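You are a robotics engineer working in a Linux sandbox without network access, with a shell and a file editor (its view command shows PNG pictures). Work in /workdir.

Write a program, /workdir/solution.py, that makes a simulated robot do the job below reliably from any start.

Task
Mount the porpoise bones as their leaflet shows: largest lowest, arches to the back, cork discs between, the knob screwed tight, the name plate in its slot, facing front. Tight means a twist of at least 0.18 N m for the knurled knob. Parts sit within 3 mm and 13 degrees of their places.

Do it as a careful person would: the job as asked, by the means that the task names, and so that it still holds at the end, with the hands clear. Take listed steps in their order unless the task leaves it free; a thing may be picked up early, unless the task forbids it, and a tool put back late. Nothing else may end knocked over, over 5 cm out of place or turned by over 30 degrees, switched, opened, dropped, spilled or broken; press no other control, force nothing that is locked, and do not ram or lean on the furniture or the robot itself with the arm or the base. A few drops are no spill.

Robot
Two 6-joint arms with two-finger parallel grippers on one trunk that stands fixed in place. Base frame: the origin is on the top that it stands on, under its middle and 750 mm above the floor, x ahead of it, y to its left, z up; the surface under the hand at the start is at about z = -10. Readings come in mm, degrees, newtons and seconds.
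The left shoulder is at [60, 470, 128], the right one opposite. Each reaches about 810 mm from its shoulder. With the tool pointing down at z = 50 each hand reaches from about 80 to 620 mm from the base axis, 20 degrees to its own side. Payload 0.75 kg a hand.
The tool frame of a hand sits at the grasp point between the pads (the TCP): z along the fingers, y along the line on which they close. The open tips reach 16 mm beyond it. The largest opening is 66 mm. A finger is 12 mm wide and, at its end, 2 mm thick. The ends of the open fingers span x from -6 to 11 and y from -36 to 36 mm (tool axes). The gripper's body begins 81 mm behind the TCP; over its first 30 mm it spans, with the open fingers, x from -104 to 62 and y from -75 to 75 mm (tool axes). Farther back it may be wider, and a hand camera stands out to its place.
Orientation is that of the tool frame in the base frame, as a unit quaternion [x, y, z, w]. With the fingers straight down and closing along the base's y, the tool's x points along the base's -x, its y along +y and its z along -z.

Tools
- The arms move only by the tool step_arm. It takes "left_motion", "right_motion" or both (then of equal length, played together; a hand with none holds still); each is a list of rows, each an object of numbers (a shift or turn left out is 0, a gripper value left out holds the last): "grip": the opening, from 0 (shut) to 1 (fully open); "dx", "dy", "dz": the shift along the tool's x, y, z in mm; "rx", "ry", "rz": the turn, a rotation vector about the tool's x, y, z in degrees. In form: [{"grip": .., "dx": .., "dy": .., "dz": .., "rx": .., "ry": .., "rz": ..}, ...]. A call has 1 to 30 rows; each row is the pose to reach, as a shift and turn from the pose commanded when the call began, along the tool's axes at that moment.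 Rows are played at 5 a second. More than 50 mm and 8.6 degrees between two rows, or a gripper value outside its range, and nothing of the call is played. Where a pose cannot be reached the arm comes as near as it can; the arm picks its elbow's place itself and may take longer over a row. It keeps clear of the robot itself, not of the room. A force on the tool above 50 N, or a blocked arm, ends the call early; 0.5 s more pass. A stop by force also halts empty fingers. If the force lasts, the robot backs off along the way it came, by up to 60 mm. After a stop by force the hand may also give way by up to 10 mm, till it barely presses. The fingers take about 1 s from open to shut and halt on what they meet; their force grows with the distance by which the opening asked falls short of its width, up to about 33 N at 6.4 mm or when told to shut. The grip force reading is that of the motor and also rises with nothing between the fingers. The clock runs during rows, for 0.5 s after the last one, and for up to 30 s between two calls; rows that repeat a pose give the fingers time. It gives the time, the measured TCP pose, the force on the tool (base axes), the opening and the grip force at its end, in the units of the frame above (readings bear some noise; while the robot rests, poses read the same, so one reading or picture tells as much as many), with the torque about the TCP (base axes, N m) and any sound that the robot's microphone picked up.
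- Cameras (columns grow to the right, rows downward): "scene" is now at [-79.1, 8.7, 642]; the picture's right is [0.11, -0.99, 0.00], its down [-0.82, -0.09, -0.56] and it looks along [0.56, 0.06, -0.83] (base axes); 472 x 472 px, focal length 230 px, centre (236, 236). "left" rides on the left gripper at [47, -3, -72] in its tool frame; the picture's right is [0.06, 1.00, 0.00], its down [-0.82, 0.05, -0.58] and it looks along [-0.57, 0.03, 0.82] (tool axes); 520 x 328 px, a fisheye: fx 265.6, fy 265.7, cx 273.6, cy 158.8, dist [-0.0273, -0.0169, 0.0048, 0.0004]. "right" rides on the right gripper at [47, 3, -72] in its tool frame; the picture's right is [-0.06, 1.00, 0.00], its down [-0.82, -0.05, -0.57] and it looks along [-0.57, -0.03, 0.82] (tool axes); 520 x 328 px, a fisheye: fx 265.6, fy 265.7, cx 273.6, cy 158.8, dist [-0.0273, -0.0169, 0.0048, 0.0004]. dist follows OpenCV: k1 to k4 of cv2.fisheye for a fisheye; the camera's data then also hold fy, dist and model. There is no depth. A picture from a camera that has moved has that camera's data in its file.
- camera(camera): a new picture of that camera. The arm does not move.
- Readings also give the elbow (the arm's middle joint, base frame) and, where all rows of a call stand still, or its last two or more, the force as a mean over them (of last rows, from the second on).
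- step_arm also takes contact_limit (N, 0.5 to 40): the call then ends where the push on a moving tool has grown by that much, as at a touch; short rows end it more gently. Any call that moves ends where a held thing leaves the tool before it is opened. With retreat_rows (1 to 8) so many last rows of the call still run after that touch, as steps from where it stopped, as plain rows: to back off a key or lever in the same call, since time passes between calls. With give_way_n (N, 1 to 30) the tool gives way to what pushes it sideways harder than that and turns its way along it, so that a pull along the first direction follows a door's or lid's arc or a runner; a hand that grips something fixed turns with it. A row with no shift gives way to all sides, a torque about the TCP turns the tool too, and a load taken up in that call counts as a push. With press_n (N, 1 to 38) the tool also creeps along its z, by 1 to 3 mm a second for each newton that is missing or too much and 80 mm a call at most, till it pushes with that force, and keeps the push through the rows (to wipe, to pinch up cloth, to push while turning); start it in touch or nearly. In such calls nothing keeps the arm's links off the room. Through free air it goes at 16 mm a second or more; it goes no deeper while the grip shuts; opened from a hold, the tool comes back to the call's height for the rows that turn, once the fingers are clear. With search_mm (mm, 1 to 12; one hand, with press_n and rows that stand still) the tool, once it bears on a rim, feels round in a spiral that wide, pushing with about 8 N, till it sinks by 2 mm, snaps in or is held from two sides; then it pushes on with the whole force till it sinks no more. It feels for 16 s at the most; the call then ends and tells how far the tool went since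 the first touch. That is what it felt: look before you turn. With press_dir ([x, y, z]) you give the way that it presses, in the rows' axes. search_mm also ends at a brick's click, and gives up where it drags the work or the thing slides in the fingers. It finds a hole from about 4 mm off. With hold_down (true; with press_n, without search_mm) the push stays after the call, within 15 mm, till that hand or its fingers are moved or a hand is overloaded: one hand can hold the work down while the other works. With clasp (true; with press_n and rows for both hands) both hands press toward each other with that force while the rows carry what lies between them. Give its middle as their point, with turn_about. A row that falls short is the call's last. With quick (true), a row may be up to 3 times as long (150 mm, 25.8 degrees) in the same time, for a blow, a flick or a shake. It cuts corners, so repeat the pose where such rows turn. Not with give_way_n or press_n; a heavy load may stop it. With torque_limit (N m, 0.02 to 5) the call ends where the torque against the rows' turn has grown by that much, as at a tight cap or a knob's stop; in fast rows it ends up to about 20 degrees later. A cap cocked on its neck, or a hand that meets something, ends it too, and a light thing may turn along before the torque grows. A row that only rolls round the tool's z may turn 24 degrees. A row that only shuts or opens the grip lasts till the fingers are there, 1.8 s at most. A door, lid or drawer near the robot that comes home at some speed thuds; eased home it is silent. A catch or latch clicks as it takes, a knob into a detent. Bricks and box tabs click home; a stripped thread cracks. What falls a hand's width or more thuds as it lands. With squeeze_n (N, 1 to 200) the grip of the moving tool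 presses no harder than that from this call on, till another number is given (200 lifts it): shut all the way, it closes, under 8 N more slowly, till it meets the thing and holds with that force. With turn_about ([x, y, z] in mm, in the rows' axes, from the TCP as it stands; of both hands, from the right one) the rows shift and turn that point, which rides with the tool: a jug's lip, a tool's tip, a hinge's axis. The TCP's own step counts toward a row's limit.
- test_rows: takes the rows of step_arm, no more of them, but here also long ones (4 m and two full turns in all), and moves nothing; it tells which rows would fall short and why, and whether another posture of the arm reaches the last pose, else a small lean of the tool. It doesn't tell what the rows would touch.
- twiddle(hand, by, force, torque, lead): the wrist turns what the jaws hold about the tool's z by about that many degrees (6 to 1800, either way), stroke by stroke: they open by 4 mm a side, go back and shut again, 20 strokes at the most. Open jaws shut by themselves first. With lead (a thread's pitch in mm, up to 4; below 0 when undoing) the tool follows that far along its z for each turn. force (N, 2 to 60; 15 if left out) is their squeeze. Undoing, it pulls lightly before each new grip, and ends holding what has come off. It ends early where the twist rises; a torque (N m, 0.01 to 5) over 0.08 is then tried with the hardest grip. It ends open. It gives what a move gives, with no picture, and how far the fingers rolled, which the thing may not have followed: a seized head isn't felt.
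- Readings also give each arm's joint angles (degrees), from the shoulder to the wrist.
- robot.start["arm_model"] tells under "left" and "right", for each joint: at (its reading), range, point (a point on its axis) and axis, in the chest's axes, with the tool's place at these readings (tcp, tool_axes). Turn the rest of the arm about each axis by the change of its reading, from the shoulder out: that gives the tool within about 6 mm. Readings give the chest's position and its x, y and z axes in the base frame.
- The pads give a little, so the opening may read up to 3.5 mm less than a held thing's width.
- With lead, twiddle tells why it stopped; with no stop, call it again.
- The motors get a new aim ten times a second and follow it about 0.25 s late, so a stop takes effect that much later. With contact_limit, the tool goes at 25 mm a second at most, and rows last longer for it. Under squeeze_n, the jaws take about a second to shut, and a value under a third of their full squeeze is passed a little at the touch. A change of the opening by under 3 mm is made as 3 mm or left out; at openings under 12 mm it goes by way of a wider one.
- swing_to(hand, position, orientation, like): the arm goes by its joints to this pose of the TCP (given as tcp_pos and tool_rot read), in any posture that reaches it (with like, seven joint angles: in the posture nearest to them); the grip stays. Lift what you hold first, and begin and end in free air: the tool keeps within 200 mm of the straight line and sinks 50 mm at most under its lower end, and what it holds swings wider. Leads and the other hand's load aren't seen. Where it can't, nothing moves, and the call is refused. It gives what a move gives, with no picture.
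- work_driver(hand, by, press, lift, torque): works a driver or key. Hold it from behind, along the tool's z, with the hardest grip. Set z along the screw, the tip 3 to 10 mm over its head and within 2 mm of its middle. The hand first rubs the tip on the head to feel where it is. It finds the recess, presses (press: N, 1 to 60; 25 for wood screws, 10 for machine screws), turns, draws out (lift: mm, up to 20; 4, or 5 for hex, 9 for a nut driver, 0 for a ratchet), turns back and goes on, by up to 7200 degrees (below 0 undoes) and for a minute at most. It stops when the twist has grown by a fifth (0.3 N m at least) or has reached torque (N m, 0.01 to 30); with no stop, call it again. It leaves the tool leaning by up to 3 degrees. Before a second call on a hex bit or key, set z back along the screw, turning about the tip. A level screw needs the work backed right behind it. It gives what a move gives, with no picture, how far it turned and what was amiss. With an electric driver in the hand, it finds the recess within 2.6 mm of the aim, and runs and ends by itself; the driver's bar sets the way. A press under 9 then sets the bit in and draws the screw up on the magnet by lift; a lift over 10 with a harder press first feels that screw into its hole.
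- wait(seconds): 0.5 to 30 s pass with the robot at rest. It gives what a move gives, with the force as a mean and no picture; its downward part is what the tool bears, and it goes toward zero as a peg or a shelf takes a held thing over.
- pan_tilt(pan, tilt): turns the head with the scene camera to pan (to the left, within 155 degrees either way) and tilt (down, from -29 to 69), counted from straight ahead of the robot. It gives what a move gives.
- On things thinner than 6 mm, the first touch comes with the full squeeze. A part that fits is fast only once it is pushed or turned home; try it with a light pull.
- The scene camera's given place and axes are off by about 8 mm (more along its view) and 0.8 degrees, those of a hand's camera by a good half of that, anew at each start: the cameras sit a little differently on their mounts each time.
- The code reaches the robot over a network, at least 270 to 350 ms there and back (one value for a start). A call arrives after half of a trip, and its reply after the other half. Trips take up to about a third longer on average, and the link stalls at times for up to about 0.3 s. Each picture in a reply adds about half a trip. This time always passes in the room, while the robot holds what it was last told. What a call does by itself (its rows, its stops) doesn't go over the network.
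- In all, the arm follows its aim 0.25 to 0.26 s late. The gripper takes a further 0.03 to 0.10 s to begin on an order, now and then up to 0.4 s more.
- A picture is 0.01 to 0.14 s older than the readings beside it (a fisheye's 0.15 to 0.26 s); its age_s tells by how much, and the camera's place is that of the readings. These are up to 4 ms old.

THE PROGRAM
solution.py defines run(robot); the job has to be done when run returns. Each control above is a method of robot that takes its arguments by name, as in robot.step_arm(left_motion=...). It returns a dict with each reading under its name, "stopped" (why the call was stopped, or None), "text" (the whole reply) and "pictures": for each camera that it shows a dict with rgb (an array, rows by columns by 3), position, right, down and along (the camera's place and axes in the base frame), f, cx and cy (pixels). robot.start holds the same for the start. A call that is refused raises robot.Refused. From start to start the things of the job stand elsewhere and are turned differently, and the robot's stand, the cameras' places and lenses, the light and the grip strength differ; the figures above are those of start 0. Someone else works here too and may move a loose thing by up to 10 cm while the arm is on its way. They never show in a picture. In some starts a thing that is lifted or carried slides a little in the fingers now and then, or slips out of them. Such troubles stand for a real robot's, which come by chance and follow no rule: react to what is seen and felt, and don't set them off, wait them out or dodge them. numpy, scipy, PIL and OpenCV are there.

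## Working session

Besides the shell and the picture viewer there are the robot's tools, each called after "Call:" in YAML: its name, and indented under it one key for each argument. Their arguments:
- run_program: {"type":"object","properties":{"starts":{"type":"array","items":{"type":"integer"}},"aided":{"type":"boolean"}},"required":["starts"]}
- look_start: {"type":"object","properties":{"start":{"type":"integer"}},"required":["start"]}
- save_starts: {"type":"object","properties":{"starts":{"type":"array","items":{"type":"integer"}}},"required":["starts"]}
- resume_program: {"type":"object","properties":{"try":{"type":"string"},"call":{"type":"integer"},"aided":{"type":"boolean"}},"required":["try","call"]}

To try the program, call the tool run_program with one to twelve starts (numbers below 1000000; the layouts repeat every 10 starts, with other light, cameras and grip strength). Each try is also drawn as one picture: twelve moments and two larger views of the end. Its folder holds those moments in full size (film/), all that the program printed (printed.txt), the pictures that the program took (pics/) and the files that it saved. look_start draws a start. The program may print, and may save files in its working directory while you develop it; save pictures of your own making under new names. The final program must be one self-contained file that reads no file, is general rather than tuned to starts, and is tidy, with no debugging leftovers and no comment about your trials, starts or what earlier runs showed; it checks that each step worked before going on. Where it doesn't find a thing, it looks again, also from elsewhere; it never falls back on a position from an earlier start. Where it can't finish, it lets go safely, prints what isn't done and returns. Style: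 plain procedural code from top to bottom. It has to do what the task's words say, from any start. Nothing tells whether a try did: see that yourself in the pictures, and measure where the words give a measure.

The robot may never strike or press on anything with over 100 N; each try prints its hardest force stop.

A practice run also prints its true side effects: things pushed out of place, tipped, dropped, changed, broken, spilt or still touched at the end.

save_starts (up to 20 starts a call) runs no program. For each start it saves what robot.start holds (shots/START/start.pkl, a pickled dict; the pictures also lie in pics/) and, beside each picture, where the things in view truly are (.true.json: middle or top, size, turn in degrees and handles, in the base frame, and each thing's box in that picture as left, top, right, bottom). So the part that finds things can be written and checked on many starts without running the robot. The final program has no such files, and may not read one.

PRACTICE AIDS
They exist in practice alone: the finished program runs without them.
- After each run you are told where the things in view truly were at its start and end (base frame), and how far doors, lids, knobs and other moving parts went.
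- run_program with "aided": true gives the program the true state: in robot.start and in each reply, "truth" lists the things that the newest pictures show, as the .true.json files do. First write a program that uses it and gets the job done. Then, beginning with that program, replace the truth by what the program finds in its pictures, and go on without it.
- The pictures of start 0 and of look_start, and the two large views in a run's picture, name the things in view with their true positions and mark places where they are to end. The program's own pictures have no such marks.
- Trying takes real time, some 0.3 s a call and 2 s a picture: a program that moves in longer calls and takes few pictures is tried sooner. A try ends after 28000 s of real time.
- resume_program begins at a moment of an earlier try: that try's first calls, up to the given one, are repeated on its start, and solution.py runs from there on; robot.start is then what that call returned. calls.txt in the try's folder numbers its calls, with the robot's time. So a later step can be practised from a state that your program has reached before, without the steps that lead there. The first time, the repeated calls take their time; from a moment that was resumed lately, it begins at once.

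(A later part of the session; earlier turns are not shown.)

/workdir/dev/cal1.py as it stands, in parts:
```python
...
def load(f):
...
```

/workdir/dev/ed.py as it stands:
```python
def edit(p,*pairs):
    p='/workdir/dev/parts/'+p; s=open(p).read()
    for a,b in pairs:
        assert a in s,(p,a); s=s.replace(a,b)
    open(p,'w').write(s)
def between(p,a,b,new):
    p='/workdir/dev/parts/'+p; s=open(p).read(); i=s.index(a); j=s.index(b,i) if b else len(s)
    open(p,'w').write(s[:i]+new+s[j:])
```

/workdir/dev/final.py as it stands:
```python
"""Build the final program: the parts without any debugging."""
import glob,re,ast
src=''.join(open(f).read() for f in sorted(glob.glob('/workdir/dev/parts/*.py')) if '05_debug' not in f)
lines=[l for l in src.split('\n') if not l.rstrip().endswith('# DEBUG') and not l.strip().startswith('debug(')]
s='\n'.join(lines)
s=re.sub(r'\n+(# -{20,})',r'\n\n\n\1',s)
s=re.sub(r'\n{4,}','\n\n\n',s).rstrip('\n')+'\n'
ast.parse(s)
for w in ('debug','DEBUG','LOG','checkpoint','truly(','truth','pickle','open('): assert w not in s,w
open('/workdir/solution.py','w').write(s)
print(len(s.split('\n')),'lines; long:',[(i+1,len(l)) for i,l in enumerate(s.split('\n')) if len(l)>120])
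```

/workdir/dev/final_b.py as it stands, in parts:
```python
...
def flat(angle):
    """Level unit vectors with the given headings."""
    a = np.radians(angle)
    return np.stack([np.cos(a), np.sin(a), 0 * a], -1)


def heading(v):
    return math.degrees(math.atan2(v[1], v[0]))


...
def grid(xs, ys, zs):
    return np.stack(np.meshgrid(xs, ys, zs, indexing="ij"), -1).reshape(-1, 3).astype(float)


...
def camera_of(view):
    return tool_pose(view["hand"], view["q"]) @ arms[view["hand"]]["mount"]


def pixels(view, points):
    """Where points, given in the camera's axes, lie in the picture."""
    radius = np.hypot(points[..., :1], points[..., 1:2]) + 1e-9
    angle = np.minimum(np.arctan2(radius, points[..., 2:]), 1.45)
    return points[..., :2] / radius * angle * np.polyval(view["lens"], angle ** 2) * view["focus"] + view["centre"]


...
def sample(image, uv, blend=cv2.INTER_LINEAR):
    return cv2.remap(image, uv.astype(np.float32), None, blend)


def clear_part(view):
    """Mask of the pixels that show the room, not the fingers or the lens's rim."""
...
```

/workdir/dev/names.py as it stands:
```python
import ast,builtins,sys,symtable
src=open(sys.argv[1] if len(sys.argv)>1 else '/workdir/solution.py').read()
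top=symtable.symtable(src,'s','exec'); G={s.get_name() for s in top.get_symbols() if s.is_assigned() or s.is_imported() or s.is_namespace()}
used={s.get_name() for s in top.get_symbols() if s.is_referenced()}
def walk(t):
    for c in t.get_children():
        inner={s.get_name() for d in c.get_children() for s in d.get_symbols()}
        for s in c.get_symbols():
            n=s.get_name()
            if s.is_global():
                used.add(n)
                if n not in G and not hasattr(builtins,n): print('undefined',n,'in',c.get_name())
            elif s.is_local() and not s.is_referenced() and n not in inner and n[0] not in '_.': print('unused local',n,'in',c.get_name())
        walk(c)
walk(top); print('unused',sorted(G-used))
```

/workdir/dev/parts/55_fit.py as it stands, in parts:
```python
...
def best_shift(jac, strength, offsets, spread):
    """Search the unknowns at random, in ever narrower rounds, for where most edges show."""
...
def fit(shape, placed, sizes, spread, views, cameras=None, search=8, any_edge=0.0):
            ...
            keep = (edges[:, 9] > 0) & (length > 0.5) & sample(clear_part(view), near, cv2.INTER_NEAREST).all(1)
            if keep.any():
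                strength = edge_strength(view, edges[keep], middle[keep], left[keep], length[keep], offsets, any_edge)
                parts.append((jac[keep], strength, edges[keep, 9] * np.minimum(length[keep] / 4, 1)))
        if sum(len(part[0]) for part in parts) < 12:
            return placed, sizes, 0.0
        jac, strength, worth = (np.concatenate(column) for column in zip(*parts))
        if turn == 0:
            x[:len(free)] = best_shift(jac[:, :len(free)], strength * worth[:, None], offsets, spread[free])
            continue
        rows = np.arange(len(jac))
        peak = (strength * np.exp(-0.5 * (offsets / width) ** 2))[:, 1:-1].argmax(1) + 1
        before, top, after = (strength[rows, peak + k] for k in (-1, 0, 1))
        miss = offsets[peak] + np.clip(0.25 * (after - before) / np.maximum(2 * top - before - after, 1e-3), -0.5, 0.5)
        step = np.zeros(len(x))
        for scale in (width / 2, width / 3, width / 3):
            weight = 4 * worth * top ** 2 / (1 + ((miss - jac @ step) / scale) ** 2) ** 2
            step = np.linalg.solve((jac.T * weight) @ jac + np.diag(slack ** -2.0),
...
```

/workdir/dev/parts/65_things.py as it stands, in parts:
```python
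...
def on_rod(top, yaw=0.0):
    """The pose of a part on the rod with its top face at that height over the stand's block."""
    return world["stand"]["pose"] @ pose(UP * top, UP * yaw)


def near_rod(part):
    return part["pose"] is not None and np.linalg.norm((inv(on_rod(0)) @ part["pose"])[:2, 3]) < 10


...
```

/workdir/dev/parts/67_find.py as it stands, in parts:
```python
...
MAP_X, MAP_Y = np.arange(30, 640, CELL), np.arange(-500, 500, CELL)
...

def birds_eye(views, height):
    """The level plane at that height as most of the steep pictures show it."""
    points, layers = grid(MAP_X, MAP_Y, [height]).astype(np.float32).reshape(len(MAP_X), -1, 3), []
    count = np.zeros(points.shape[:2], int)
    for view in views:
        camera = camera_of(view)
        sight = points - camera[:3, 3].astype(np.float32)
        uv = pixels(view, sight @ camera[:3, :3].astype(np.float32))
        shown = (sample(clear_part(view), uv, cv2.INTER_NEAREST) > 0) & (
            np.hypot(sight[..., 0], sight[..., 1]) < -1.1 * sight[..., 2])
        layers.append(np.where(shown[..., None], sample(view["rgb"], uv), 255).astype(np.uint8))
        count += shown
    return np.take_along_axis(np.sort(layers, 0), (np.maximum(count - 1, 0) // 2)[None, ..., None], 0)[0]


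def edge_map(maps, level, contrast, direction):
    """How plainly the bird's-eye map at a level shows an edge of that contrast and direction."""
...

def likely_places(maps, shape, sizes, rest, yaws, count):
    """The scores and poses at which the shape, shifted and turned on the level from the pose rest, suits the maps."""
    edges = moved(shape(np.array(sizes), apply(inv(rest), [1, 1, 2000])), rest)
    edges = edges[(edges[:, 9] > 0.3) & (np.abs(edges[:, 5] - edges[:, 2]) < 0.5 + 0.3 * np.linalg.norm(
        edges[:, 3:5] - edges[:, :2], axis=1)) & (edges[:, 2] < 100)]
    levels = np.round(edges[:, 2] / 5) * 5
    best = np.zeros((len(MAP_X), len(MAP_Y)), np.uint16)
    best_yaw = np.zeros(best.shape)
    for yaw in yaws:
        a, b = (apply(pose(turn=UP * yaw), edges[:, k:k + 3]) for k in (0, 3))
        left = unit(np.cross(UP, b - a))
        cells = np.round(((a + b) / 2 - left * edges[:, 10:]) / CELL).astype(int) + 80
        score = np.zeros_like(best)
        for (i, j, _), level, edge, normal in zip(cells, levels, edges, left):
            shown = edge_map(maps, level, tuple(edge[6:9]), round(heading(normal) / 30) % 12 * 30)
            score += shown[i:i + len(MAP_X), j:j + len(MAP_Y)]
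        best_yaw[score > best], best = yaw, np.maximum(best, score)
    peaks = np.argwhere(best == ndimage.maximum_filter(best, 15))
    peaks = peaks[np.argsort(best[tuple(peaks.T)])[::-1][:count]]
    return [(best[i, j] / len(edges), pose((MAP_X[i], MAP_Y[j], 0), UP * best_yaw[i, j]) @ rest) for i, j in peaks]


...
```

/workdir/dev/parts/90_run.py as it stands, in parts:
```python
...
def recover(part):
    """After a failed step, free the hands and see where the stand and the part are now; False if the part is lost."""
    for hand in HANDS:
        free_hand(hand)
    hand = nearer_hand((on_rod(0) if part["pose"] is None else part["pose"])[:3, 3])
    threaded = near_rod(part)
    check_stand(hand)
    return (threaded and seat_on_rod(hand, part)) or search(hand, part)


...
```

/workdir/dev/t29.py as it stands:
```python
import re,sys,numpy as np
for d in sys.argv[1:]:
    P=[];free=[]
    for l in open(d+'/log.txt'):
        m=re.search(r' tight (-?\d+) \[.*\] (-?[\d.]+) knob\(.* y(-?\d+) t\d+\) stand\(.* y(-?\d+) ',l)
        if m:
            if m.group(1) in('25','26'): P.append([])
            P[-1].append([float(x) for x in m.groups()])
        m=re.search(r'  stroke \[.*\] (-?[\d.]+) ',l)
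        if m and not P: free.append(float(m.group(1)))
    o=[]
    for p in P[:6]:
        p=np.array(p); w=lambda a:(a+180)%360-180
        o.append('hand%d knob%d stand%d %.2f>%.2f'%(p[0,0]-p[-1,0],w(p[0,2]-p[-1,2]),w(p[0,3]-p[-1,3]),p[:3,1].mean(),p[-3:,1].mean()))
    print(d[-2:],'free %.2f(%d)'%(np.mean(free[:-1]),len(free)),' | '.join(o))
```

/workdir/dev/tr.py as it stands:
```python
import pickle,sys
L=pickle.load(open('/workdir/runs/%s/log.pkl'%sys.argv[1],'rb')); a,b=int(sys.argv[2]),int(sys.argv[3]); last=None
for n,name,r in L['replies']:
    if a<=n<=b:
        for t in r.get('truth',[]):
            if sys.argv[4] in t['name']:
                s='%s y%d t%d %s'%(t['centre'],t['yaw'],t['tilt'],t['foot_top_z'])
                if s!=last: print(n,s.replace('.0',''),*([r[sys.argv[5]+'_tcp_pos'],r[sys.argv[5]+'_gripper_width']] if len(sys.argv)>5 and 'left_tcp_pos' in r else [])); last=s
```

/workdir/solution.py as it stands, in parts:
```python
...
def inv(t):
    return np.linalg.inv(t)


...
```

Call:
run_program:
  starts: [80,81,82,83,84,85,86,87,88,89,90,96]
  aided: true

```text
start 80: the program ran to its end; ended at 1405 s after 788 calls; force stops 0; side effects: none; picture: runs/032_start80/film.png
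truly, at the start (base frame, mm): largest vertebra middle [414.0, -162.0, 8.0], turned -84.0 degrees; cork disc middle [191.0, 98.0, 7.0], turned -88.0 degrees; second largest vertebra middle [395.0, 231.0, 8.0], turned -94.0 degrees; cork disc middle [193.0, 50.0, 7.0], turned -88.0 degrees; third largest vertebra middle [261.0, 284.0, 7.0], turned -144.0 degrees; cork disc middle [195.0, 2.0, 7.0], turned -88.0 degrees; third smallest vertebra middle [293.0, -224.0, 7.0], turned -123.0 degrees; cork disc middle [197.0, -47.0, 7.0], turned -88.0 degrees; second smallest vertebra middle [302.0, -75.0, 6.0], turned -81.0 degrees; cork disc middle [199.0, -95.0, 7.0], turned -88.0 degrees; smallest vertebra middle [325.0, 137.0, 6.0], turned -93.0 degrees; name plate middle [182.0, 205.0, 9.0], turned -88.0 degrees; knurled knob middle [193.0, -164.0, 6.0], turned -33.0 degrees; bone display stand middle [320.0, 31.0, 95.0], turned -88.0 degrees; tail bone project board middle [407.0, 35.0, -3.0], turned -88.0 degrees; tail bone leaflet middle [557.0, 41.0, 122.0], turned -88.0 degrees
truly, at the end (base frame, mm): largest vertebra middle [344.0, 32.0, 39.0], turned -88.0 degrees; second largest vertebra middle [342.0, 32.0, 67.0], turned -88.0 degrees; third largest vertebra middle [339.0, 32.0, 95.0], turned -87.0 degrees; third smallest vertebra middle [336.0, 32.0, 122.0], turned -88.0 degrees; second smallest vertebra middle [333.0, 32.0, 147.0], turned -89.0 degrees; cork disc middle [321.0, 31.0, 53.0], turned -56.0 degrees; smallest vertebra middle [330.0, 31.0, 172.0], turned -90.0 degrees; name plate middle [271.0, 28.0, 32.0], turned -86.0 degrees; knurled knob middle [321.0, 31.0, 192.0], turned -72.0 degrees
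All parts are mounted.

start 81: the program ran to its end; ended at 1255 s after 665 calls; force stops 0; side effects: none; picture: runs/032_start81/film.png
truly, at the start (base frame, mm): largest vertebra middle [329.0, -262.0, 14.0], turned -90.0 degrees; cork disc middle [133.0, 27.0, 13.0], turned -94.0 degrees; second largest vertebra middle [354.0, 138.0, 13.0], turned -100.0 degrees; cork disc middle [130.0, -22.0, 13.0], turned -94.0 degrees; third largest vertebra middle [239.0, 195.0, 13.0], turned 125.0 degrees; cork disc middle [126.0, -72.0, 13.0], turned -94.0 degrees; third smallest vertebra middle [104.0, -340.0, 9.0], turned 141.0 degrees; cork disc middle [123.0, -121.0, 13.0], turned -94.0 degrees; second smallest vertebra middle [225.0, -161.0, 12.0], turned -87.0 degrees; cork disc middle [119.0, -170.0, 13.0], turned -94.0 degrees; smallest vertebra middle [178.0, 62.0, 11.0], turned 177.0 degrees; name plate middle [136.0, 135.0, 15.0], turned -94.0 degrees; knurled knob middle [114.0, -249.0, 12.0], turned -94.0 degrees
truly, at the end (base frame, mm): largest vertebra middle [284.0, -58.0, 45.0], turned -93.0 degrees; second largest vertebra middle [281.0, -58.0, 74.0], turned -94.0 degrees; third largest vertebra middle [278.0, -57.0, 102.0], turned -94.0 degrees; third smallest vertebra middle [275.0, -58.0, 129.0], turned -94.0 degrees; cork disc middle [260.0, -56.0, 60.0], turned -93.0 degrees; second smallest vertebra middle [272.0, -58.0, 155.0], turned -94.0 degrees; smallest vertebra middle [269.0, -57.0, 180.0], turned -95.0 degrees; name plate middle [209.0, -53.0, 38.0], turned -94.0 degrees; knurled knob middle [260.0, -57.0, 201.0], turned 116.0 degrees; bone display stand middle [255.0, -56.0, 102.0], turned -94.0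 degrees
All parts are mounted.

start 82: the program ran to its end; ended at 1948 s after 1104 calls; force stops 0; side effects: none; picture: runs/032_start82/film.png
truly, at the start (base frame, mm): largest vertebra middle [477.0, -180.0, 14.0], turned -88.0 degrees; cork disc middle [265.0, 34.0, 12.0], turned -89.0 degrees; second largest vertebra middle [435.0, 196.0, 13.0], turned 91.0 degrees; cork disc middle [266.0, -14.0, 12.0], turned -89.0 degrees; third largest vertebra middle [325.0, 194.0, 12.0], turned 97.0 degrees; cork disc middle [267.0, -61.0, 12.0], turned -89.0 degrees; third smallest vertebra middle [328.0, -313.0, 12.0], turned 176.0 degrees; cork disc middle [268.0, -109.0, 12.0], turned -89.0 degrees; second smallest vertebra middle [316.0, -180.0, 12.0], turned -109.0 degrees; cork disc middle [270.0, -157.0, 12.0], turned -89.0 degrees; smallest vertebra middle [397.0, 70.0, 11.0], turned -94.0 degrees; name plate middle [258.0, 139.0, 15.0], turned -89.0 degrees; knurled knob middle [243.0, -224.0, 12.0], turned 24.0 degrees; bone display stand middle [391.0, -34.0, 99.0], turned -89.0 degrees; tail bone project board middle [476.0, -32.0, 3.0], turned -89.0 degrees; tail bone leaflet middle [624.0, -28.0, 125.0], turned -89.0 degrees
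truly, at the end (base frame, mm): largest vertebra middle [418.0, -34.0, 44.0], turned -91.0 degrees; second largest vertebra middle [415.0, -35.0, 72.0], turned -93.0 degrees; third largest vertebra middle [412.0, -35.0, 99.0], turned -95.0 degrees; third smallest vertebra middle [409.0, -35.0, 125.0], turned -93.0 degrees; second smallest vertebra middle [406.0, -35.0, 150.0], turned -95.0 degrees; smallest vertebra middle [403.0, -34.0, 174.0], turned -95.0 degrees; name plate middle [345.0, -34.0, 37.0], turned -90.0 degrees; knurled knob middle [395.0, -34.0, 194.0], turned -166.0 degrees
231 bone 2: stopped in row 9 (right hand): the held thing left the tool
350 bone 3: the bone 3 is not where it was
561 bone 5: stopped in row 6 (right hand): the held thing left the tool
All parts are mounted.

start 83: the program ran to its end; ended at 1530 s after 831 calls; force stops 0; side effects: none; picture: runs/032_start83/film.png
truly, at the start (base frame, mm): largest vertebra middle [363.0, -323.0, 9.0], turned -92.0 degrees; cork disc middle [158.0, 18.0, 10.0], turned -89.0 degrees; second largest vertebra middle [357.0, 141.0, 11.0], turned -95.0 degrees; cork disc middle [159.0, -29.0, 10.0], turned -89.0 degrees; third largest vertebra middle [243.0, 228.0, 7.0], turned 73.0 degrees; cork disc middle [160.0, -75.0, 10.0], turned -89.0 degrees; third smallest vertebra middle [199.0, -329.0, 6.0], turned -5.0 degrees; cork disc middle [161.0, -122.0, 10.0], turned -89.0 degrees; second smallest vertebra middle [328.0, -204.0, 10.0], turned 99.0 degrees; cork disc middle [162.0, -169.0, 10.0], turned -89.0 degrees; smallest vertebra middle [210.0, 113.0, 9.0], turned -105.0 degrees; name plate middle [152.0, 121.0, 13.0], turned -89.0 degrees; knurled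 knob middle [155.0, -260.0, 10.0], turned -76.0 degrees; bone display stand middle [281.0, -50.0, 95.0], turned -89.0 degrees; tail bone project board middle [365.0, -48.0, 1.0], turned -89.0 degrees; tail bone leaflet middle [509.0, -45.0, 127.0], turned -89.0 degrees
truly, at the end (base frame, mm): largest vertebra middle [309.0, -48.0, 41.0], turned -92.0 degrees; second largest vertebra middle [306.0, -48.0, 69.0], turned -92.0 degrees; third largest vertebra middle [303.0, -48.0, 95.0], turned -93.0 degrees; third smallest vertebra middle [300.0, -48.0, 121.0], turned -95.0 degrees; cork disc middle [287.0, -47.0, 82.0], turned -65.0 degrees; second smallest vertebra middle [298.0, -48.0, 145.0], turned -94.0 degrees; smallest vertebra middle [295.0, -48.0, 169.0], turned -97.0 degrees; name plate middle [238.0, -47.0, 34.0], turned -91.0 degrees; knurled knob middle [286.0, -47.0, 188.0], turned 161.0 degrees; bone display stand middle [282.0, -47.0, 95.0], turned -91.0 degrees
480 knob: the knob is not where it was
All parts are mounted.

start 84: the program ran to its end; ended at 1404 s after 785 calls; force stops 0; side effects: none; picture: runs/032_start84/film.png
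truly, at the start (base frame, mm): largest vertebra middle [462.0, -371.0, 15.0], turned -162.0 degrees; cork disc middle [224.0, 25.0, 14.0], turned -94.0 degrees; second largest vertebra middle [454.0, 142.0, 15.0], turned -100.0 degrees; cork disc middle [220.0, -26.0, 14.0], turned -94.0 degrees; third largest vertebra middle [323.0, 154.0, 14.0], turned -89.0 degrees; cork disc middle [217.0, -77.0, 14.0], turned -94.0 degrees; third smallest vertebra middle [308.0, -343.0, 14.0], turned 92.0 degrees; cork disc middle [213.0, -128.0, 14.0], turned -94.0 degrees; second smallest vertebra middle [405.0, -228.0, 13.0], turned 58.0 degrees; cork disc middle [210.0, -179.0, 14.0], turned -94.0 degrees; smallest vertebra middle [308.0, 56.0, 13.0], turned -100.0 degrees; name plate middle [226.0, 138.0, 17.0], turned -94.0 degrees; knurled knob middle [212.0, -232.0, 13.0], turned 15.0 degrees
truly, at the end (base frame, mm): largest vertebra middle [382.0, -61.0, 48.0], turned -96.0 degrees; cork disc middle [358.0, -58.0, 122.0], turned -134.0 degrees; second largest vertebra middle [379.0, -61.0, 78.0], turned -98.0 degrees; cork disc middle [358.0, -58.0, 93.0], turned -136.0 degrees; third largest vertebra middle [376.0, -61.0, 107.0], turned -98.0 degrees; cork disc middle [358.0, -58.0, 149.0], turned -134.0 degrees; third smallest vertebra middle [373.0, -60.0, 135.0], turned -99.0 degrees; cork disc middle [357.0, -58.0, 176.0], turned -71.0 degrees; second smallest vertebra middle [370.0, -60.0, 163.0], turned -99.0 degrees; smallest vertebra middle [366.0, -60.0, 189.0], turned -101.0 degrees; name plate middle [304.0, -52.0, 40.0], turned -96.0 degrees; knurled knob middle [358.0, -58.0, 210.0], turned -59.0 degrees
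All parts are mounted.

start 85: the program ran to its end; ended at 839 s after 435 calls; force stops 0; side effects: none; picture: runs/032_start85/film.png
truly, at the start (base frame, mm): largest vertebra middle [371.0, -222.0, 10.0], turned -79.0 degrees; cork disc middle [119.0, 29.0, 9.0], turned -83.0 degrees; second largest vertebra middle [300.0, 135.0, 9.0], turned -94.0 degrees; cork disc middle [125.0, -21.0, 9.0], turned -83.0 degrees; third largest vertebra middle [272.0, 271.0, 5.0], turned -62.0 degrees; cork disc middle [131.0, -71.0, 9.0], turned -83.0 degrees; third smallest vertebra middle [249.0, -280.0, 9.0], turned 126.0 degrees; cork disc middle [137.0, -121.0, 9.0], turned -83.0 degrees; second smallest vertebra middle [248.0, -141.0, 8.0], turned -76.0 degrees; cork disc middle [143.0, -171.0, 9.0], turned -83.0 degrees; smallest vertebra middle [364.0, -56.0, 8.0], turned -170.0 degrees; name plate middle [101.0, 138.0, 11.0], turned -83.0 degrees; knurled knob middle [153.0, -250.0, 8.0], turned -83.0 degrees
truly, at the end (base frame, mm): largest vertebra middle [287.0, -27.0, 42.0], turned -84.0 degrees; cork disc middle [119.0, 29.0, 9.0], turned -83.0 degrees; second largest vertebra middle [300.0, 135.0, 10.0], turned -94.0 degrees; cork disc middle [125.0, -21.0, 9.0], turned -83.0 degrees; third largest vertebra middle [271.0, 271.0, 5.0], turned -59.0 degrees; cork disc middle [131.0, -71.0, 9.0], turned -83.0 degrees; third smallest vertebra middle [249.0, -280.0, 9.0], turned 126.0 degrees; cork disc middle [137.0, -121.0, 9.0], turned -83.0 degrees; second smallest vertebra middle [248.0, -141.0, 8.0], turned -76.0 degrees; cork disc middle [262.0, -30.0, 57.0], turned -85.0 degrees; smallest vertebra middle [365.0,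 -57.0, 8.0], turned -170.0 degrees; name plate middle [211.0, -36.0, 35.0], turned -83.0 degrees; knurled knob middle [153.0, -250.0, 8.0], turned -83.0 degrees
179 cork disc 1: stopped in row 8 (left hand): the held thing left the tool
cork disc 1: not found, or not lying so that it can be mounted
Not done: cork disc 1, bone 2, cork disc 2, bone 3, cork disc 3, bone 4, cork disc 4, bone 5, cork disc 5, bone 6, knob

start 86: the program ran to its end; ended at 1405 s after 757 calls; force stops 0; side effects: none; picture: runs/032_start86/film.png
truly, at the start (base frame, mm): largest vertebra middle [404.0, -311.0, 12.0], turned -88.0 degrees; cork disc middle [183.0, -13.0, 11.0], turned -92.0 degrees; second largest vertebra middle [434.0, 168.0, 12.0], turned 1.0 degrees; cork disc middle [181.0, -65.0, 11.0], turned -92.0 degrees; third largest vertebra middle [296.0, 192.0, 11.0], turned -83.0 degrees; cork disc middle [180.0, -118.0, 11.0], turned -92.0 degrees; third smallest vertebra middle [275.0, -354.0, 11.0], turned 24.0 degrees; cork disc middle [178.0, -170.0, 11.0], turned -92.0 degrees; second smallest vertebra middle [289.0, -209.0, 10.0], turned -85.0 degrees; cork disc middle [177.0, -223.0, 11.0], turned -92.0 degrees; smallest vertebra middle [177.0, 184.0, 9.0], turned 32.0 degrees; name plate middle [181.0, 103.0, 14.0], turned -92.0 degrees; knurled knob middle [171.0, -279.0, 10.0], turned 165.0 degrees; bone display stand middle [317.0, -95.0, 107.0], turned -92.0 degrees; tail bone project board middle [411.0, -98.0, 1.0], turned -92.0 degrees; tail bone leaflet middle [571.0, -101.0, 122.0], turned -93.0 degrees
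truly, at the end (base frame, mm): largest vertebra middle [347.0, -95.0, 46.0], turned -93.0 degrees; cork disc middle [321.0, -94.0, 177.0], turned -147.0 degrees; second largest vertebra middle [344.0, -95.0, 77.0], turned -93.0 degrees; cork disc middle [322.0, -95.0, 149.0], turned -131.0 degrees; third largest vertebra middle [341.0, -95.0, 106.0], turned -93.0 degrees; cork disc middle [322.0, -95.0, 121.0], turned -132.0 degrees; third smallest vertebra middle [337.0, -96.0, 135.0], turned -94.0 degrees; cork disc middle [322.0, -95.0, 92.0], turned -89.0 degrees; second smallest vertebra middle [334.0, -95.0, 163.0], turned -94.0 degrees; cork disc middle [322.0, -95.0, 61.0], turned -87.0 degrees; smallest vertebra middle [331.0, -95.0, 190.0], turned -94.0 degrees; name plate middle [268.0, -91.0, 38.0], turned -93.0 degrees; knurled knob middle [322.0, -94.0, 211.0], turned 80.0 degrees; bone display stand middle [317.0, -94.0, 107.0], turned -93.0 degrees
508 knob: the knob is not where it was
All parts are mounted.

start 87: the program ran to its end; ended at 1399 s after 724 calls; force stops 0; side effects: none; picture: runs/032_start87/film.png
truly, at the start (base frame, mm): largest vertebra middle [346.0, -219.0, 17.0], turned -87.0 degrees; cork disc middle [143.0, 47.0, 15.0], turned -91.0 degrees; second largest vertebra middle [349.0, 165.0, 16.0], turned -97.0 degrees; cork disc middle [142.0, 0.0, 15.0], turned -91.0 degrees; third largest vertebra middle [123.0, 263.0, 12.0], turned 1.0 degrees; cork disc middle [141.0, -47.0, 16.0], turned -91.0 degrees; third smallest vertebra middle [208.0, -287.0, 15.0], turned -128.0 degrees; cork disc middle [141.0, -95.0, 16.0], turned -91.0 degrees; second smallest vertebra middle [241.0, -128.0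, 15.0], turned -84.0 degrees; cork disc middle [140.0, -142.0, 16.0], turned -91.0 degrees; smallest vertebra middle [216.0, 109.0, 14.0], turned 19.0 degrees; name plate middle [140.0, 152.0, 18.0], turned -91.0 degrees; knurled knob middle [120.0, -211.0, 15.0], turned -56.0 degrees; bone display stand middle [265.0, -25.0, 102.0], turned -91.0 degrees; tail bone project board middle [350.0, -27.0, 6.0], turned -91.0 degrees; tail bone leaflet middle [497.0, -28.0, 136.0], turned -91.0 degrees
truly, at the end (base frame, mm): largest vertebra middle [292.0, -25.0, 47.0], turned -92.0 degrees; second largest vertebra middle [289.0, -26.0, 75.0], turned -93.0 degrees; third largest vertebra middle [286.0, -25.0, 102.0], turned -92.0 degrees; third smallest vertebra middle [283.0, -25.0, 128.0], turned -92.0 degrees; second smallest vertebra middle [280.0, -25.0, 153.0], turned -93.0 degrees; smallest vertebra middle [277.0, -25.0, 177.0], turned -93.0 degrees; name plate middle [220.0, -23.0, 40.0], turned -92.0 degrees; knurled knob middle [269.0, -24.0, 196.0], turned -158.0 degrees
110 bone 1: the bone 1 is not where it was
All parts are mounted.

start 88: the program ran to its end; ended at 1594 s after 886 calls; force stops 0; side effects: none; picture: runs/032_start88/film.png
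truly, at the start (base frame, mm): largest vertebra middle [417.0, -325.0, 15.0], turned -90.0 degrees; cork disc middle [205.0, -9.0, 14.0], turned -94.0 degrees; second largest vertebra middle [447.0, 111.0, 15.0], turned -100.0 degrees; cork disc middle [201.0, -63.0, 14.0], turned -94.0 degrees; third largest vertebra middle [329.0, 126.0, 14.0], turned -171.0 degrees; cork disc middle [197.0, -116.0, 14.0], turned -94.0 degrees; third smallest vertebra middle [284.0, -379.0, 14.0], turned -107.0 degrees; cork disc middle [193.0, -170.0, 14.0], turned -94.0 degrees; second smallest vertebra middle [305.0, -214.0, 13.0], turned -87.0 degrees; cork disc middle [189.0, -223.0, 14.0], turned -94.0 degrees; smallest vertebra middle [357.0, 17.0, 13.0], turned -99.0 degrees; name plate middle [209.0, 109.0, 17.0], turned -94.0 degrees; knurled knob middle [183.0, -288.0, 13.0], turned 40.0 degrees; bone display stand middle [338.0, -100.0, 112.0], turned -94.0 degrees; tail bone project board middle [435.0, -107.0, 4.0], turned -94.0 degrees; tail bone leaflet middle [603.0, -120.0, 128.0], turned -94.0 degrees
truly, at the end (base frame, mm): largest vertebra middle [368.0, -102.0, 50.0], turned -95.0 degrees; cork disc middle [342.0, -100.0, 184.0], turned -109.0 degrees; second largest vertebra middle [364.0, -103.0, 81.0], turned -96.0 degrees; cork disc middle [343.0, -100.0, 127.0], turned -143.0 degrees; third largest vertebra middle [362.0, -103.0, 112.0], turned -96.0 degrees; cork disc middle [342.0, -101.0, 156.0], turned -137.0 degrees; third smallest vertebra middle [358.0, -102.0, 141.0], turned -97.0 degrees; cork disc middle [342.0, -101.0, 97.0], turned -152.0 degrees; second smallest vertebra middle [355.0, -102.0, 170.0], turned -98.0 degrees; cork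 disc middle [342.0, -100.0, 66.0], turned -88.0 degrees; smallest vertebra middle [352.0, -102.0, 197.0], turned -100.0 degrees; name plate middle [287.0, -96.0, 42.0], turned -94.0 degrees; knurled knob middle [342.0, -100.0, 219.0], turned -136.0 degrees; bone display stand middle [337.0, -100.0, 112.0], turned -94.0 degrees
209 bone 2: stopped in row 5 (right hand): the held thing left the tool
All parts are mounted.

start 89: the program did not end by itself; ended at 224 s after 105 calls; force stops 0; side effects: none; picture: runs/032_start89/film.png
truly, at the start (base frame, mm): largest vertebra middle [455.0, -243.0, 10.0], turned -79.0 degrees; cork disc middle [189.0, 26.0, 9.0], turned -83.0 degrees; second largest vertebra middle [403.0, 188.0, 10.0], turned -89.0 degrees; cork disc middle [195.0, -27.0, 9.0], turned -83.0 degrees; third largest vertebra middle [267.0, 176.0, 9.0], turned -78.0 degrees; cork disc middle [201.0, -80.0, 9.0], turned -83.0 degrees; third smallest vertebra middle [344.0, -263.0, 8.0], turned 22.0 degrees; cork disc middle [207.0, -133.0, 9.0], turned -83.0 degrees; second smallest vertebra middle [325.0, -156.0, 8.0], turned -76.0 degrees; cork disc middle [214.0, -186.0, 9.0], turned -83.0 degrees; smallest vertebra middle [333.0, 79.0, 7.0], turned -88.0 degrees; name plate middle [171.0, 142.0, 12.0], turned -83.0 degrees; knurled knob middle [223.0, -271.0, 8.0], turned -83.0 degrees
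truly, at the end (base frame, mm): largest vertebra middle [455.0, -243.0, 10.0], turned -79.0 degrees; cork disc middle [189.0, 26.0, 9.0], turned -83.0 degrees; second largest vertebra middle [403.0, 188.0, 10.0], turned -89.0 degrees; cork disc middle [195.0, -27.0, 9.0], turned -83.0 degrees; third largest vertebra middle [267.0, 176.0, 9.0], turned -78.0 degrees; cork disc middle [201.0, -80.0, 9.0], turned -83.0 degrees; third smallest vertebra middle [344.0, -263.0, 8.0], turned 22.0 degrees; cork disc middle [207.0, -133.0, 9.0], turned -83.0 degrees; second smallest vertebra middle [325.0, -156.0, 8.0], turned -76.0 degrees; cork disc middle [214.0, -186.0, 9.0], turned -83.0 degrees; smallest vertebra middle [333.0, 79.0, 7.0], turned -88.0 degrees; name plate middle [171.0, 142.0, 12.0], turned -83.0 degrees; knurled knob middle [223.0, -271.0, 8.0], turned -83.0 degrees; bone display stand middle [336.0, -38.0, 106.0], turned -83.0 degrees; tail bone project board middle [432.0, -27.0, -2.0], turned -83.0 degrees; tail bone leaflet middle [598.0, -8.0, 124.0], turned -83.0 degrees

start 90: the program ran to its end; ended at 1487 s after 727 calls; force stops 0; side effects: none; picture: runs/032_start90/film.png
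truly, at the start (base frame, mm): largest vertebra middle [414.0, -162.0, 8.0], turned -84.0 degrees; cork disc middle [192.0, 98.0, 7.0], turned -88.0 degrees; second largest vertebra middle [395.0, 231.0, 8.0], turned -94.0 degrees; cork disc middle [193.0, 50.0, 7.0], turned -88.0 degrees; third largest vertebra middle [261.0, 284.0, 7.0], turned -144.0 degrees; cork disc middle [195.0, 2.0, 7.0], turned -88.0 degrees; third smallest vertebra middle [293.0, -224.0, 7.0], turned -123.0 degrees; cork disc middle [197.0, -47.0, 7.0], turned -88.0 degrees; second smallest vertebra middle [302.0, -75.0, 6.0], turned -81.0 degrees; cork disc middle [199.0, -95.0, 7.0], turned -88.0 degrees; smallest vertebra middle [325.0, 137.0, 6.0], turned -93.0 degrees; name plate middle [182.0, 205.0, 9.0], turned -88.0 degrees; knurled knob middle [193.0, -164.0, 6.0], turned -33.0 degrees; bone display stand middle [320.0, 31.0, 95.0], turned -88.0 degrees; tail bone project board middle [407.0, 35.0, -3.0], turned -88.0 degrees; tail bone leaflet middle [557.0, 41.0, 122.0], turned -88.0 degrees
truly, at the end (base frame, mm): largest vertebra middle [353.0, 25.0, 39.0], turned -90.0 degrees; second largest vertebra middle [350.0, 24.0, 68.0], turned -90.0 degrees; third largest vertebra middle [347.0, 25.0, 95.0], turned -90.0 degrees; third smallest vertebra middle [344.0, 25.0, 122.0], turned -90.0 degrees; second smallest vertebra middle [342.0, 24.0, 147.0], turned -91.0 degrees; smallest vertebra middle [338.0, 24.0, 172.0], turned -92.0 degrees; name plate middle [279.0, 25.0, 32.0], turned -90.0 degrees; knurled knob middle [330.0, 25.0, 192.0], turned -12.0 degrees
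All parts are mounted.

start 96: the program ran to its end; ended at 1365 s after 735 calls; force stops 0; side effects: none; picture: runs/032_start96/film.png
truly, at the start (base frame, mm): largest vertebra middle [403.0, -311.0, 12.0], turned -89.0 degrees; cork disc middle [183.0, -13.0, 11.0], turned -92.0 degrees; second largest vertebra middle [434.0, 168.0, 12.0], turned 1.0 degrees; cork disc middle [181.0, -65.0, 11.0], turned -92.0 degrees; third largest vertebra middle [296.0, 192.0, 11.0], turned -83.0 degrees; cork disc middle [180.0, -118.0, 11.0], turned -92.0 degrees; third smallest vertebra middle [275.0, -354.0, 11.0], turned 24.0 degrees; cork disc middle [178.0, -170.0, 11.0], turned -92.0 degrees; second smallest vertebra middle [289.0, -209.0, 10.0], turned -85.0 degrees; cork disc middle [177.0, -223.0, 11.0], turned -92.0 degrees; smallest vertebra middle [177.0, 184.0, 9.0], turned 32.0 degrees; name plate middle [181.0, 103.0, 14.0], turned -92.0 degrees; knurled knob middle [171.0, -279.0, 10.0], turned 165.0 degrees; bone display stand middle [317.0, -95.0, 107.0], turned -92.0 degrees; tail bone project board middle [411.0, -98.0, 1.0], turned -92.0 degrees
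truly, at the end (base frame, mm): largest vertebra middle [347.0, -90.0, 46.0], turned -94.0 degrees; cork disc middle [322.0, -89.0, 177.0], turned -133.0 degrees; second largest vertebra middle [344.0, -90.0, 77.0], turned -94.0 degrees; cork disc middle [322.0, -89.0, 121.0], turned -130.0 degrees; third largest vertebra middle [341.0, -90.0, 106.0], turned -94.0 degrees; cork disc middle [322.0, -89.0, 149.0], turned -134.0 degrees; third smallest vertebra middle [337.0, -90.0, 135.0], turned -94.0 degrees; cork disc middle [322.0, -89.0, 92.0], turned -74.0 degrees; second smallest vertebra middle [334.0, -90.0, 163.0], turned -94.0 degrees; cork disc middle [322.0, -88.0, 61.0], turned -69.0 degrees; smallest vertebra middle [331.0, -89.0, 190.0], turned -96.0 degrees; name plate middle [267.0, -85.0, 38.0], turned -93.0 degrees; knurled knob middle [322.0, -89.0, 211.0], turned -29.0 degrees; bone display stand middle [317.0, -88.0, 107.0], turned -93.0 degrees
All parts are mounted.
```

```bash
cd /workdir; ls -la runs/032_start89 | head -20; cat runs/032_start89/printed.txt | tail; tail -3 runs/032_start89/calls.txt; ls -l --time-style=full-iso runs/032_start89/pics | tail -2; dmesg 2>/dev/null | tail -8 | cut -c1-220; free -m; cat /sys/fs/cgroup/memory.events /sys/fs/cgroup/memory.max 2>/dev/null; df -h /workdir /tmp | cat; grep -n "^\[1[6-9][0-9]\]" runs/032_start85/log.txt | cut -c1-120 | tail -14; python dev/tr.py 032_start85 176 179 cork | tail -3; grep -n "^17[5-9] " runs/032_start85/calls.txt
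```

```text
total 1420
drwxr-xr-x   4 agent agent    4096 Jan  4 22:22 .
drwxr-xr-x 108 agent agent    4096 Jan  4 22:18 ..
-rw-r--r--   1 agent agent    1940 Jan  1  1970 calls.txt
drwxr-xr-x   2 agent agent    4096 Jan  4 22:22 film
-rw-r--r--   1 agent agent 1321448 Jan  1  1970 film.png
drwxr-xr-x   2 agent agent    4096 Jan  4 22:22 pics
-rw-r--r--   1 agent agent       0 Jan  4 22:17 printed.txt
-rw-r--r--   1 agent agent  107272 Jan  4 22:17 solution.py
103 219.8 s camera
104 223.1 s step_arm
105 223.5 s camera
-rw-r--r-- 1 agent agent    271 1970-01-01 00:00:00.000000000 +0000 130_right.json
-rw-r--r-- 1 agent agent 257153 1970-01-01 00:00:00.000000000 +0000 130_right.png
               total        used        free      shared  buff/cache   available
Mem:            3984         366        3382          13         480        3618
Swap:              0           0           0
Filesystem      Size  Used Avail Use% Mounted on
/dev/vda        252G  7.9G   74G  10% /
/dev/vda        252G  7.9G   74G  10% /
53:[167]   down 6 [-0.7  0.1  1. ]
54:[168]   down 12 [-0.7  1.2 -1.1]
55:[169]   down 17 [-0.7  0.3 -0.5]
56:[170]   down 21 [-0.6  0.4 -1.6]
57:[171]   down 25 [-0.7  0.5 -3.1]
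58:[172]   down 30 [-0.8  0.2 -1.3]
59:[173]   down 42 [-0.1  0.7  0.7]
60:[174]   down 60 [ 0.1 -0.6 -1. ]
61:[175]   down 85 [-0.6  0.5  0.6]
62:[176]   down 115 [-0.6  1.3 -2.9]
63:[177] stop left stopped in row 8 (left hand): the held thing left the tool; the commanded pose is now the measured on
64:[179] TROUBLE stopped in row 8 (left hand): the held thing left the tool
65:[179] checkpoint trouble
66:[187] stand [-0.  0. -0. -0.  0.  0.] 0.78
179 [131, -71, 9] y-83 t0 [6, 12]
179 [137, -121, 9] y-83 t0 [7, 12]
179 [263, -31, 58] y-85 t1 [55, 61]
175:175 344.6 s step_arm
176:176 346.6 s step_arm
177:177 349.6 s step_arm
178:178 350.7 s swing_to
179:179 351.8 s swing_to
```

```bash
cd /workdir && sed -n 54,66p dev/parts/55_fit.py && python - <<'E'
import sys; sys.path.insert(0,'dev')
from ed import *
between('67_find.py','def birds_eye(','def likely_places(','''def birds_eye(views, xs, height):
    """A strip of the level plane at that height as most of the steep pictures show it."""
    points, layers = grid(xs, MAP_Y, [height]).astype(np.float32).reshape(len(xs), -1, 3), []
    count = np.zeros(points.shape[:2], int)
    for view in views:
        camera = camera_of(view)
        sight = points - camera[:3, 3].astype(np.float32)
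        uv = pixels(view, sight @ camera[:3, :3].astype(np.float32))
        shown = (sample(clear_part(view), uv, cv2.INTER_NEAREST) > 0) & (
            np.hypot(sight[..., 0], sight[..., 1]) < -1.1 * sight[..., 2])
        layers.append(np.where(shown[..., None], sample(view["rgb"], uv), 255).astype(np.uint8))
        count += shown
    return np.take_along_axis(np.sort(layers, 0), (np.maximum(count - 1, 0) // 2)[None, ..., None], 0)[0]


def edge_maps(maps, level, contrast):
    """How plainly the bird's-eye map at a level shows an edge of that contrast, for every 30 degrees."""
    if level not in maps:
        maps[level] = np.vstack([birds_eye(maps["views"], xs, level) for xs in np.array_split(MAP_X, 8)])
    slope = np.array(np.gradient(cv2.GaussianBlur(maps[level] @ np.float32(contrast), (0, 0), 0.9)))
    size = np.hypot(*slope) + 1e-6
    slope *= np.cbrt(100 * size / (size + 3)) / size
    return [np.pad(cv2.pow(np.maximum(x * slope[0] + y * slope[1], 0), 3).astype(np.uint8), 80)
            for x, y, _ in np.float32(flat(np.arange(0, 360, 30)))]


''')
edit('67_find.py',('''    levels = np.round(edges[:, 2] / 5) * 5
''','''    sorts = [(round(edge[2] / 5) * 5, tuple(edge[6:9])) for edge in edges]
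    plainness = {sort: edge_maps(maps, *sort) for sort in set(sorts)}
'''),('''        for (i, j, _), level, edge, normal in zip(cells, levels, edges, left):
            shown = edge_map(maps, level, tuple(edge[6:9]), round(heading(normal) / 30) % 12 * 30)
            score += shown[i:i + len(MAP_X), j:j + len(MAP_Y)]
''','''        for (i, j, _), sort, normal in zip(cells, sorts, left):
            score += plainness[sort][round(heading(normal) / 30) % 12][i:i + len(MAP_X), j:j + len(MAP_Y)]
'''))
edit('55_fit.py',('''            x[:len(free)] = best_shift(jac[:, :len(free)], strength * worth[:, None], offsets, spread[free])
''','''            some = slice(None, None, 1 + len(jac) // 1500)
            x[:len(free)] = best_shift(jac[some, :len(free)], (strength * worth[:, None])[some], offsets, spread[free])
'''))
E
python dev/t47.py
```

```text
def best_shift(jac, strength, offsets, spread):
    """Search the unknowns at random, in ever narrower rounds, for where most edges show."""
    rng, rows = np.random.default_rng(0), np.arange(len(jac))
    mean, root = np.zeros(len(spread)), np.diag(spread)
    for blur in (5, 4, 3, 2, 1.5):
        soft = ndimage.gaussian_filter1d(strength, blur, axis=1, mode="constant")
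        tries = mean + rng.standard_normal((1200, len(spread))) @ root.T
        columns = np.clip(np.round(2 * (tries @ jac.T - offsets[0])), 0, len(offsets) - 1).astype(int)
        score = soft[rows, columns].mean(1) - 0.002 * ((tries / spread) ** 2).sum(1)
        elite = tries[np.argsort(-score)[:30]]
        mean = elite[:6].mean(0)
        root = np.linalg.cholesky(np.atleast_2d(np.cov(elite.T)) + np.diag((0.03 * spread) ** 2))
    return mean
import now 79 anon 37 peak 79 t 0
views now 101 anon 57 peak 101 t 1
matched_rays now 157 anon 107 peak 163 t 6
calibrate now 157 anon 107 peak 157 t 9
find_stand now 155 anon 103 peak 189 t 16
leaflet_points now 156 anon 103 peak 156 t 16
note_rests now 189 anon 136 peak 196 t 53
study_stand now 177 anon 124 peak 207 t 55
stand 0.94 0.94 0.93 0.93 0.91 0.90 0.89 0.85 0.83 0.84 0.85 0.89 0.83
```

```bash
cd /workdir && sed -n 66,74p runs/032_start85/log.txt | cut -c1-150; python - <<'E'
import pickle
L=pickle.load(open('runs/032_start85/log.pkl','rb'))
for k,n,r in L['replies']:
    if 175<=k<=183 and n!='camera': print(k,n,r['left_tcp_pos'],r['left_gripper_width'],r['left_wrist_force'],r['left_joint angles'])
E
grep -h -B1 "] stop.*left the tool" runs/025*/log.txt runs/03*/log.txt | grep -v "^--" | cut -c1-50 | paste - -
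```

```text
[187] stand [-0.  0. -0. -0.  0.  0.] 0.78
[202] find cork disc 1 0.55
[286] find cork disc 1 0.55
[370] find cork disc 1 0.55
[370] LOST
[370] checkpoint trouble
[370] checkpoint name plate
[376] stand [ 0. -0.  0. -0.  0.  0.] 0.71
[379] measure name plate 1 [-0.2  0.3  0.5 -0.  -0.   0.3] 0.67
175 step_arm [260.5, -37.5, 140.6] 22.9 [0.3, -0.8, 0.7] [68.1, 19.6, 0.0, 85.0, 1.2, 45.8, 1.3]
176 step_arm [260.8, -38.3, 114.1] 22.9 [-1.5, 5.6, 6.7] [68.1, 21.3, 0.0, 87.8, 1.3, 41.3, 1.3]
177 step_arm [264.1, -46.9, 116.1] 5.5 [-0.9, 1.6, -0.3] [68.2, 21.1, 0.0, 89.4, 1.3, 35.8, 1.2]
178 swing_to [264.1, -46.9, 116.1] 5.7 [-1.6, 1.0, -0.4] [68.2, 21.0, 0.0, 89.4, 1.3, 35.8, 1.3]
179 swing_to [264.0, -46.8, 116.1] 5.7 [-1.6, 1.2, 0.3] [68.2, 21.0, 0.0, 89.3, 1.2, 35.8, 1.3]
180 step_arm [263.6, -46.4, 116.2] 17.6 [-3.2, 5.5, 1.9] [68.2, 21.0, 0.0, 89.2, 1.2, 36.2, 1.3]
181 step_arm [257.5, -32.3, 141.2] 17.6 [0.9, -2.0, 0.0] [68.3, 16.8, 0.0, 90.8, 1.2, 39.1, 1.3]
182 step_arm [174.8, 392.9, 273.5] 17.6 [0.5, -1.4, 2.2] [35.1, -55.5, 0.0, 123.6, -0.8, 90.3, 6.7]
183 step_arm [174.7, 393.0, 273.4] 17.6 [-0.5, -0.4, 1.3] [35.1, -55.5, 0.0, 123.6, -0.8, 90.4, 6.7]
[335] held bone 4 [ 0.1  0.4  0.1  0.3 -0.6 -0.1] 	[336] stop right stopped in row 8 (right hand): th
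[593] held knob [-2.1  0.3 -1.7  0.  -0.4  0. ] 1.	[594] stop right stopped in row 8 (right hand): th
[118] held bone 1 [ 0.   0.  -0.   0.  -0.2 -0.1] 	[119] stop right stopped in row 11 (right hand): t
[164] held bone 1 [-0.   0.   0.  -0.  -0.1 -0.2] 	[165] stop right stopped in row 6 (right hand): th
[789] held name plate [-0.   0.3  0.   0.1 -0.   0	[790] stop right stopped in row 4 (right hand): th
[228] held bone 2 [-0.   0.   0.1 -0.  -0.  -0.1] 	[229] stop right stopped in row 9 (right hand): th
[558] held bone 5 [ 0.   0.   0.   0.  -0.  -0.1] 	[559] stop right stopped in row 6 (right hand): th
[176]   down 115 [-0.6  1.3 -2.9]	[177] stop left stopped in row 8 (left hand): the 
[206] held bone 2 [-0.   0.1  0.  -0.  -0.1 -0.1] 	[207] stop right stopped in row 5 (right hand): th
```

```bash
cd /workdir && python - <<'E'
import sys; sys.path.insert(0,'dev')
from ed import *
edit('65_things.py',('''def near_rod(part):
    return part["pose"] is not None and np.linalg.norm((inv(on_rod(0)) @ part["pose"])[:2, 3]) < 10''','''def near_rod(part, within=10):
    return part["pose"] is not None and np.linalg.norm((inv(on_rod(0)) @ part["pose"])[:2, 3]) < within'''))
edit('90_run.py',('''    threaded = near_rod(part)
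''','''    threaded = part["kind"] != "plate" and near_rod(part, 35)
'''))
E
python dev/final.py && cp solution.py dev/final_c.py && dev/b.sh && python dev/names.py | grep -v "unused local"; python dev/t29.py runs/032_start8[0-46-8] runs/032_start9* | cut -c1-200; for d in runs/032_start8[0-46-8] runs/032_start9*; do echo -n "${d: -2} "; grep "\] seat" $d/log.txt | awk '{printf "%s ", $NF}'; echo "st$(grep -c stalled $d/log.txt) wg$(grep -c wiggled $d/log.txt) $(grep '\] plate \[' $d/log.txt | cut -d' ' -f3- | cut -c1-32)"; done
```

```text
2143 lines; long: []
unused ['restore']
80 free 0.03(12) hand54 knob53 stand1 0.09>0.18 | hand54 knob48 stand1 0.19>0.36
81 free 0.06(11) hand22 knob21 stand0 0.20>0.33
82 free 0.02(4) hand54 knob53 stand0 0.06>0.07 | hand54 knob52 stand0 0.10>0.21 | hand54 knob50 stand1 0.12>0.27 | hand50 knob35 stand0 0.27>0.34
83 free 0.03(13) hand54 knob31 stand1 0.21>0.28 | hand54 knob30 stand-1 0.25>0.29 | hand54 knob10 stand1 0.27>0.14
84 free 0.06(8) hand54 knob55 stand0 0.06>0.08 | hand54 knob50 stand1 0.16>0.21 | hand36 knob35 stand0 0.22>0.34
86 free 0.06(13) hand50 knob26 stand1 0.16>0.35
87 free 0.04(15) hand28 knob23 stand0 0.17>0.34
88 free 0.06(15) hand54 knob51 stand0 0.12>0.25 | hand52 knob36 stand1 0.20>0.32
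90 free 0.03(13) hand28 knob26 stand0 0.13>0.36
96 free 0.05(13) hand54 knob29 stand0 0.14>0.35 | hand40 knob14 stand0 0.23>0.34
80 0.79 0.98 0.78 0.94 0.65 0.98 0.54 0.93 0.59 0.94 0.68 st0 wg3 [ 0.6  1.5 -0.1 -0.  -0.2  0.4] 
81 0.74 0.89 0.74 0.89 0.70 0.95 0.59 0.89 0.61 0.92 0.68 st0 wg1 [-0.5 -0.4  1.4 -0.   0.3  0.1] 
82 0.76 1.10 0.67 1.15 0.58 1.18 0.60 1.32 0.56 1.25 0.61 st1 wg0 [ 0.3  1.6 -0.6  0.1 -0.  -0.8] 
83 0.80 1.03 0.76 1.00 0.69 0.98 0.58 0.97 0.64 1.07 0.53 st0 wg0 [ 0.5  0.9  0.1 -0.1 -0.4  0.4] 
84 0.77 0.88 0.72 0.90 0.64 0.88 0.64 0.73 0.48 0.91 0.57 st0 wg0 [-0.2  0.2 -0.3 -0.3 -0.2 -0.1] 
86 0.71 0.93 0.73 0.99 0.63 1.05 0.60 0.98 0.63 1.07 0.68 st0 wg1 [ 1.5 -1.7 -0.2  0.5 -0.2 -0. ] 
87 0.72 1.01 0.77 1.00 0.70 1.02 0.59 1.00 0.61 1.11 0.75 st0 wg0 [-0.2 -0.5  0.2  0.1 -0.1 -0.3] 
88 0.78 1.06 0.76 1.12 0.67 1.09 0.63 1.12 0.59 1.11 0.59 st0 wg0 [-0.5 -0.1  1.3  0.2  0.1  0.2] 
90 0.80 1.13 0.79 1.14 0.73 1.08 0.59 1.22 0.63 1.52 0.78 st0 wg9 [-0.2  0.8  0.3  0.1 -0.2  0.1] 
96 0.73 1.00 0.65 0.97 0.57 0.93 0.52 0.92 0.51 1.21 0.64 st0 wg0 [ 0.1 -0.6  0.6  0.7 -0.3  0.5] 
```

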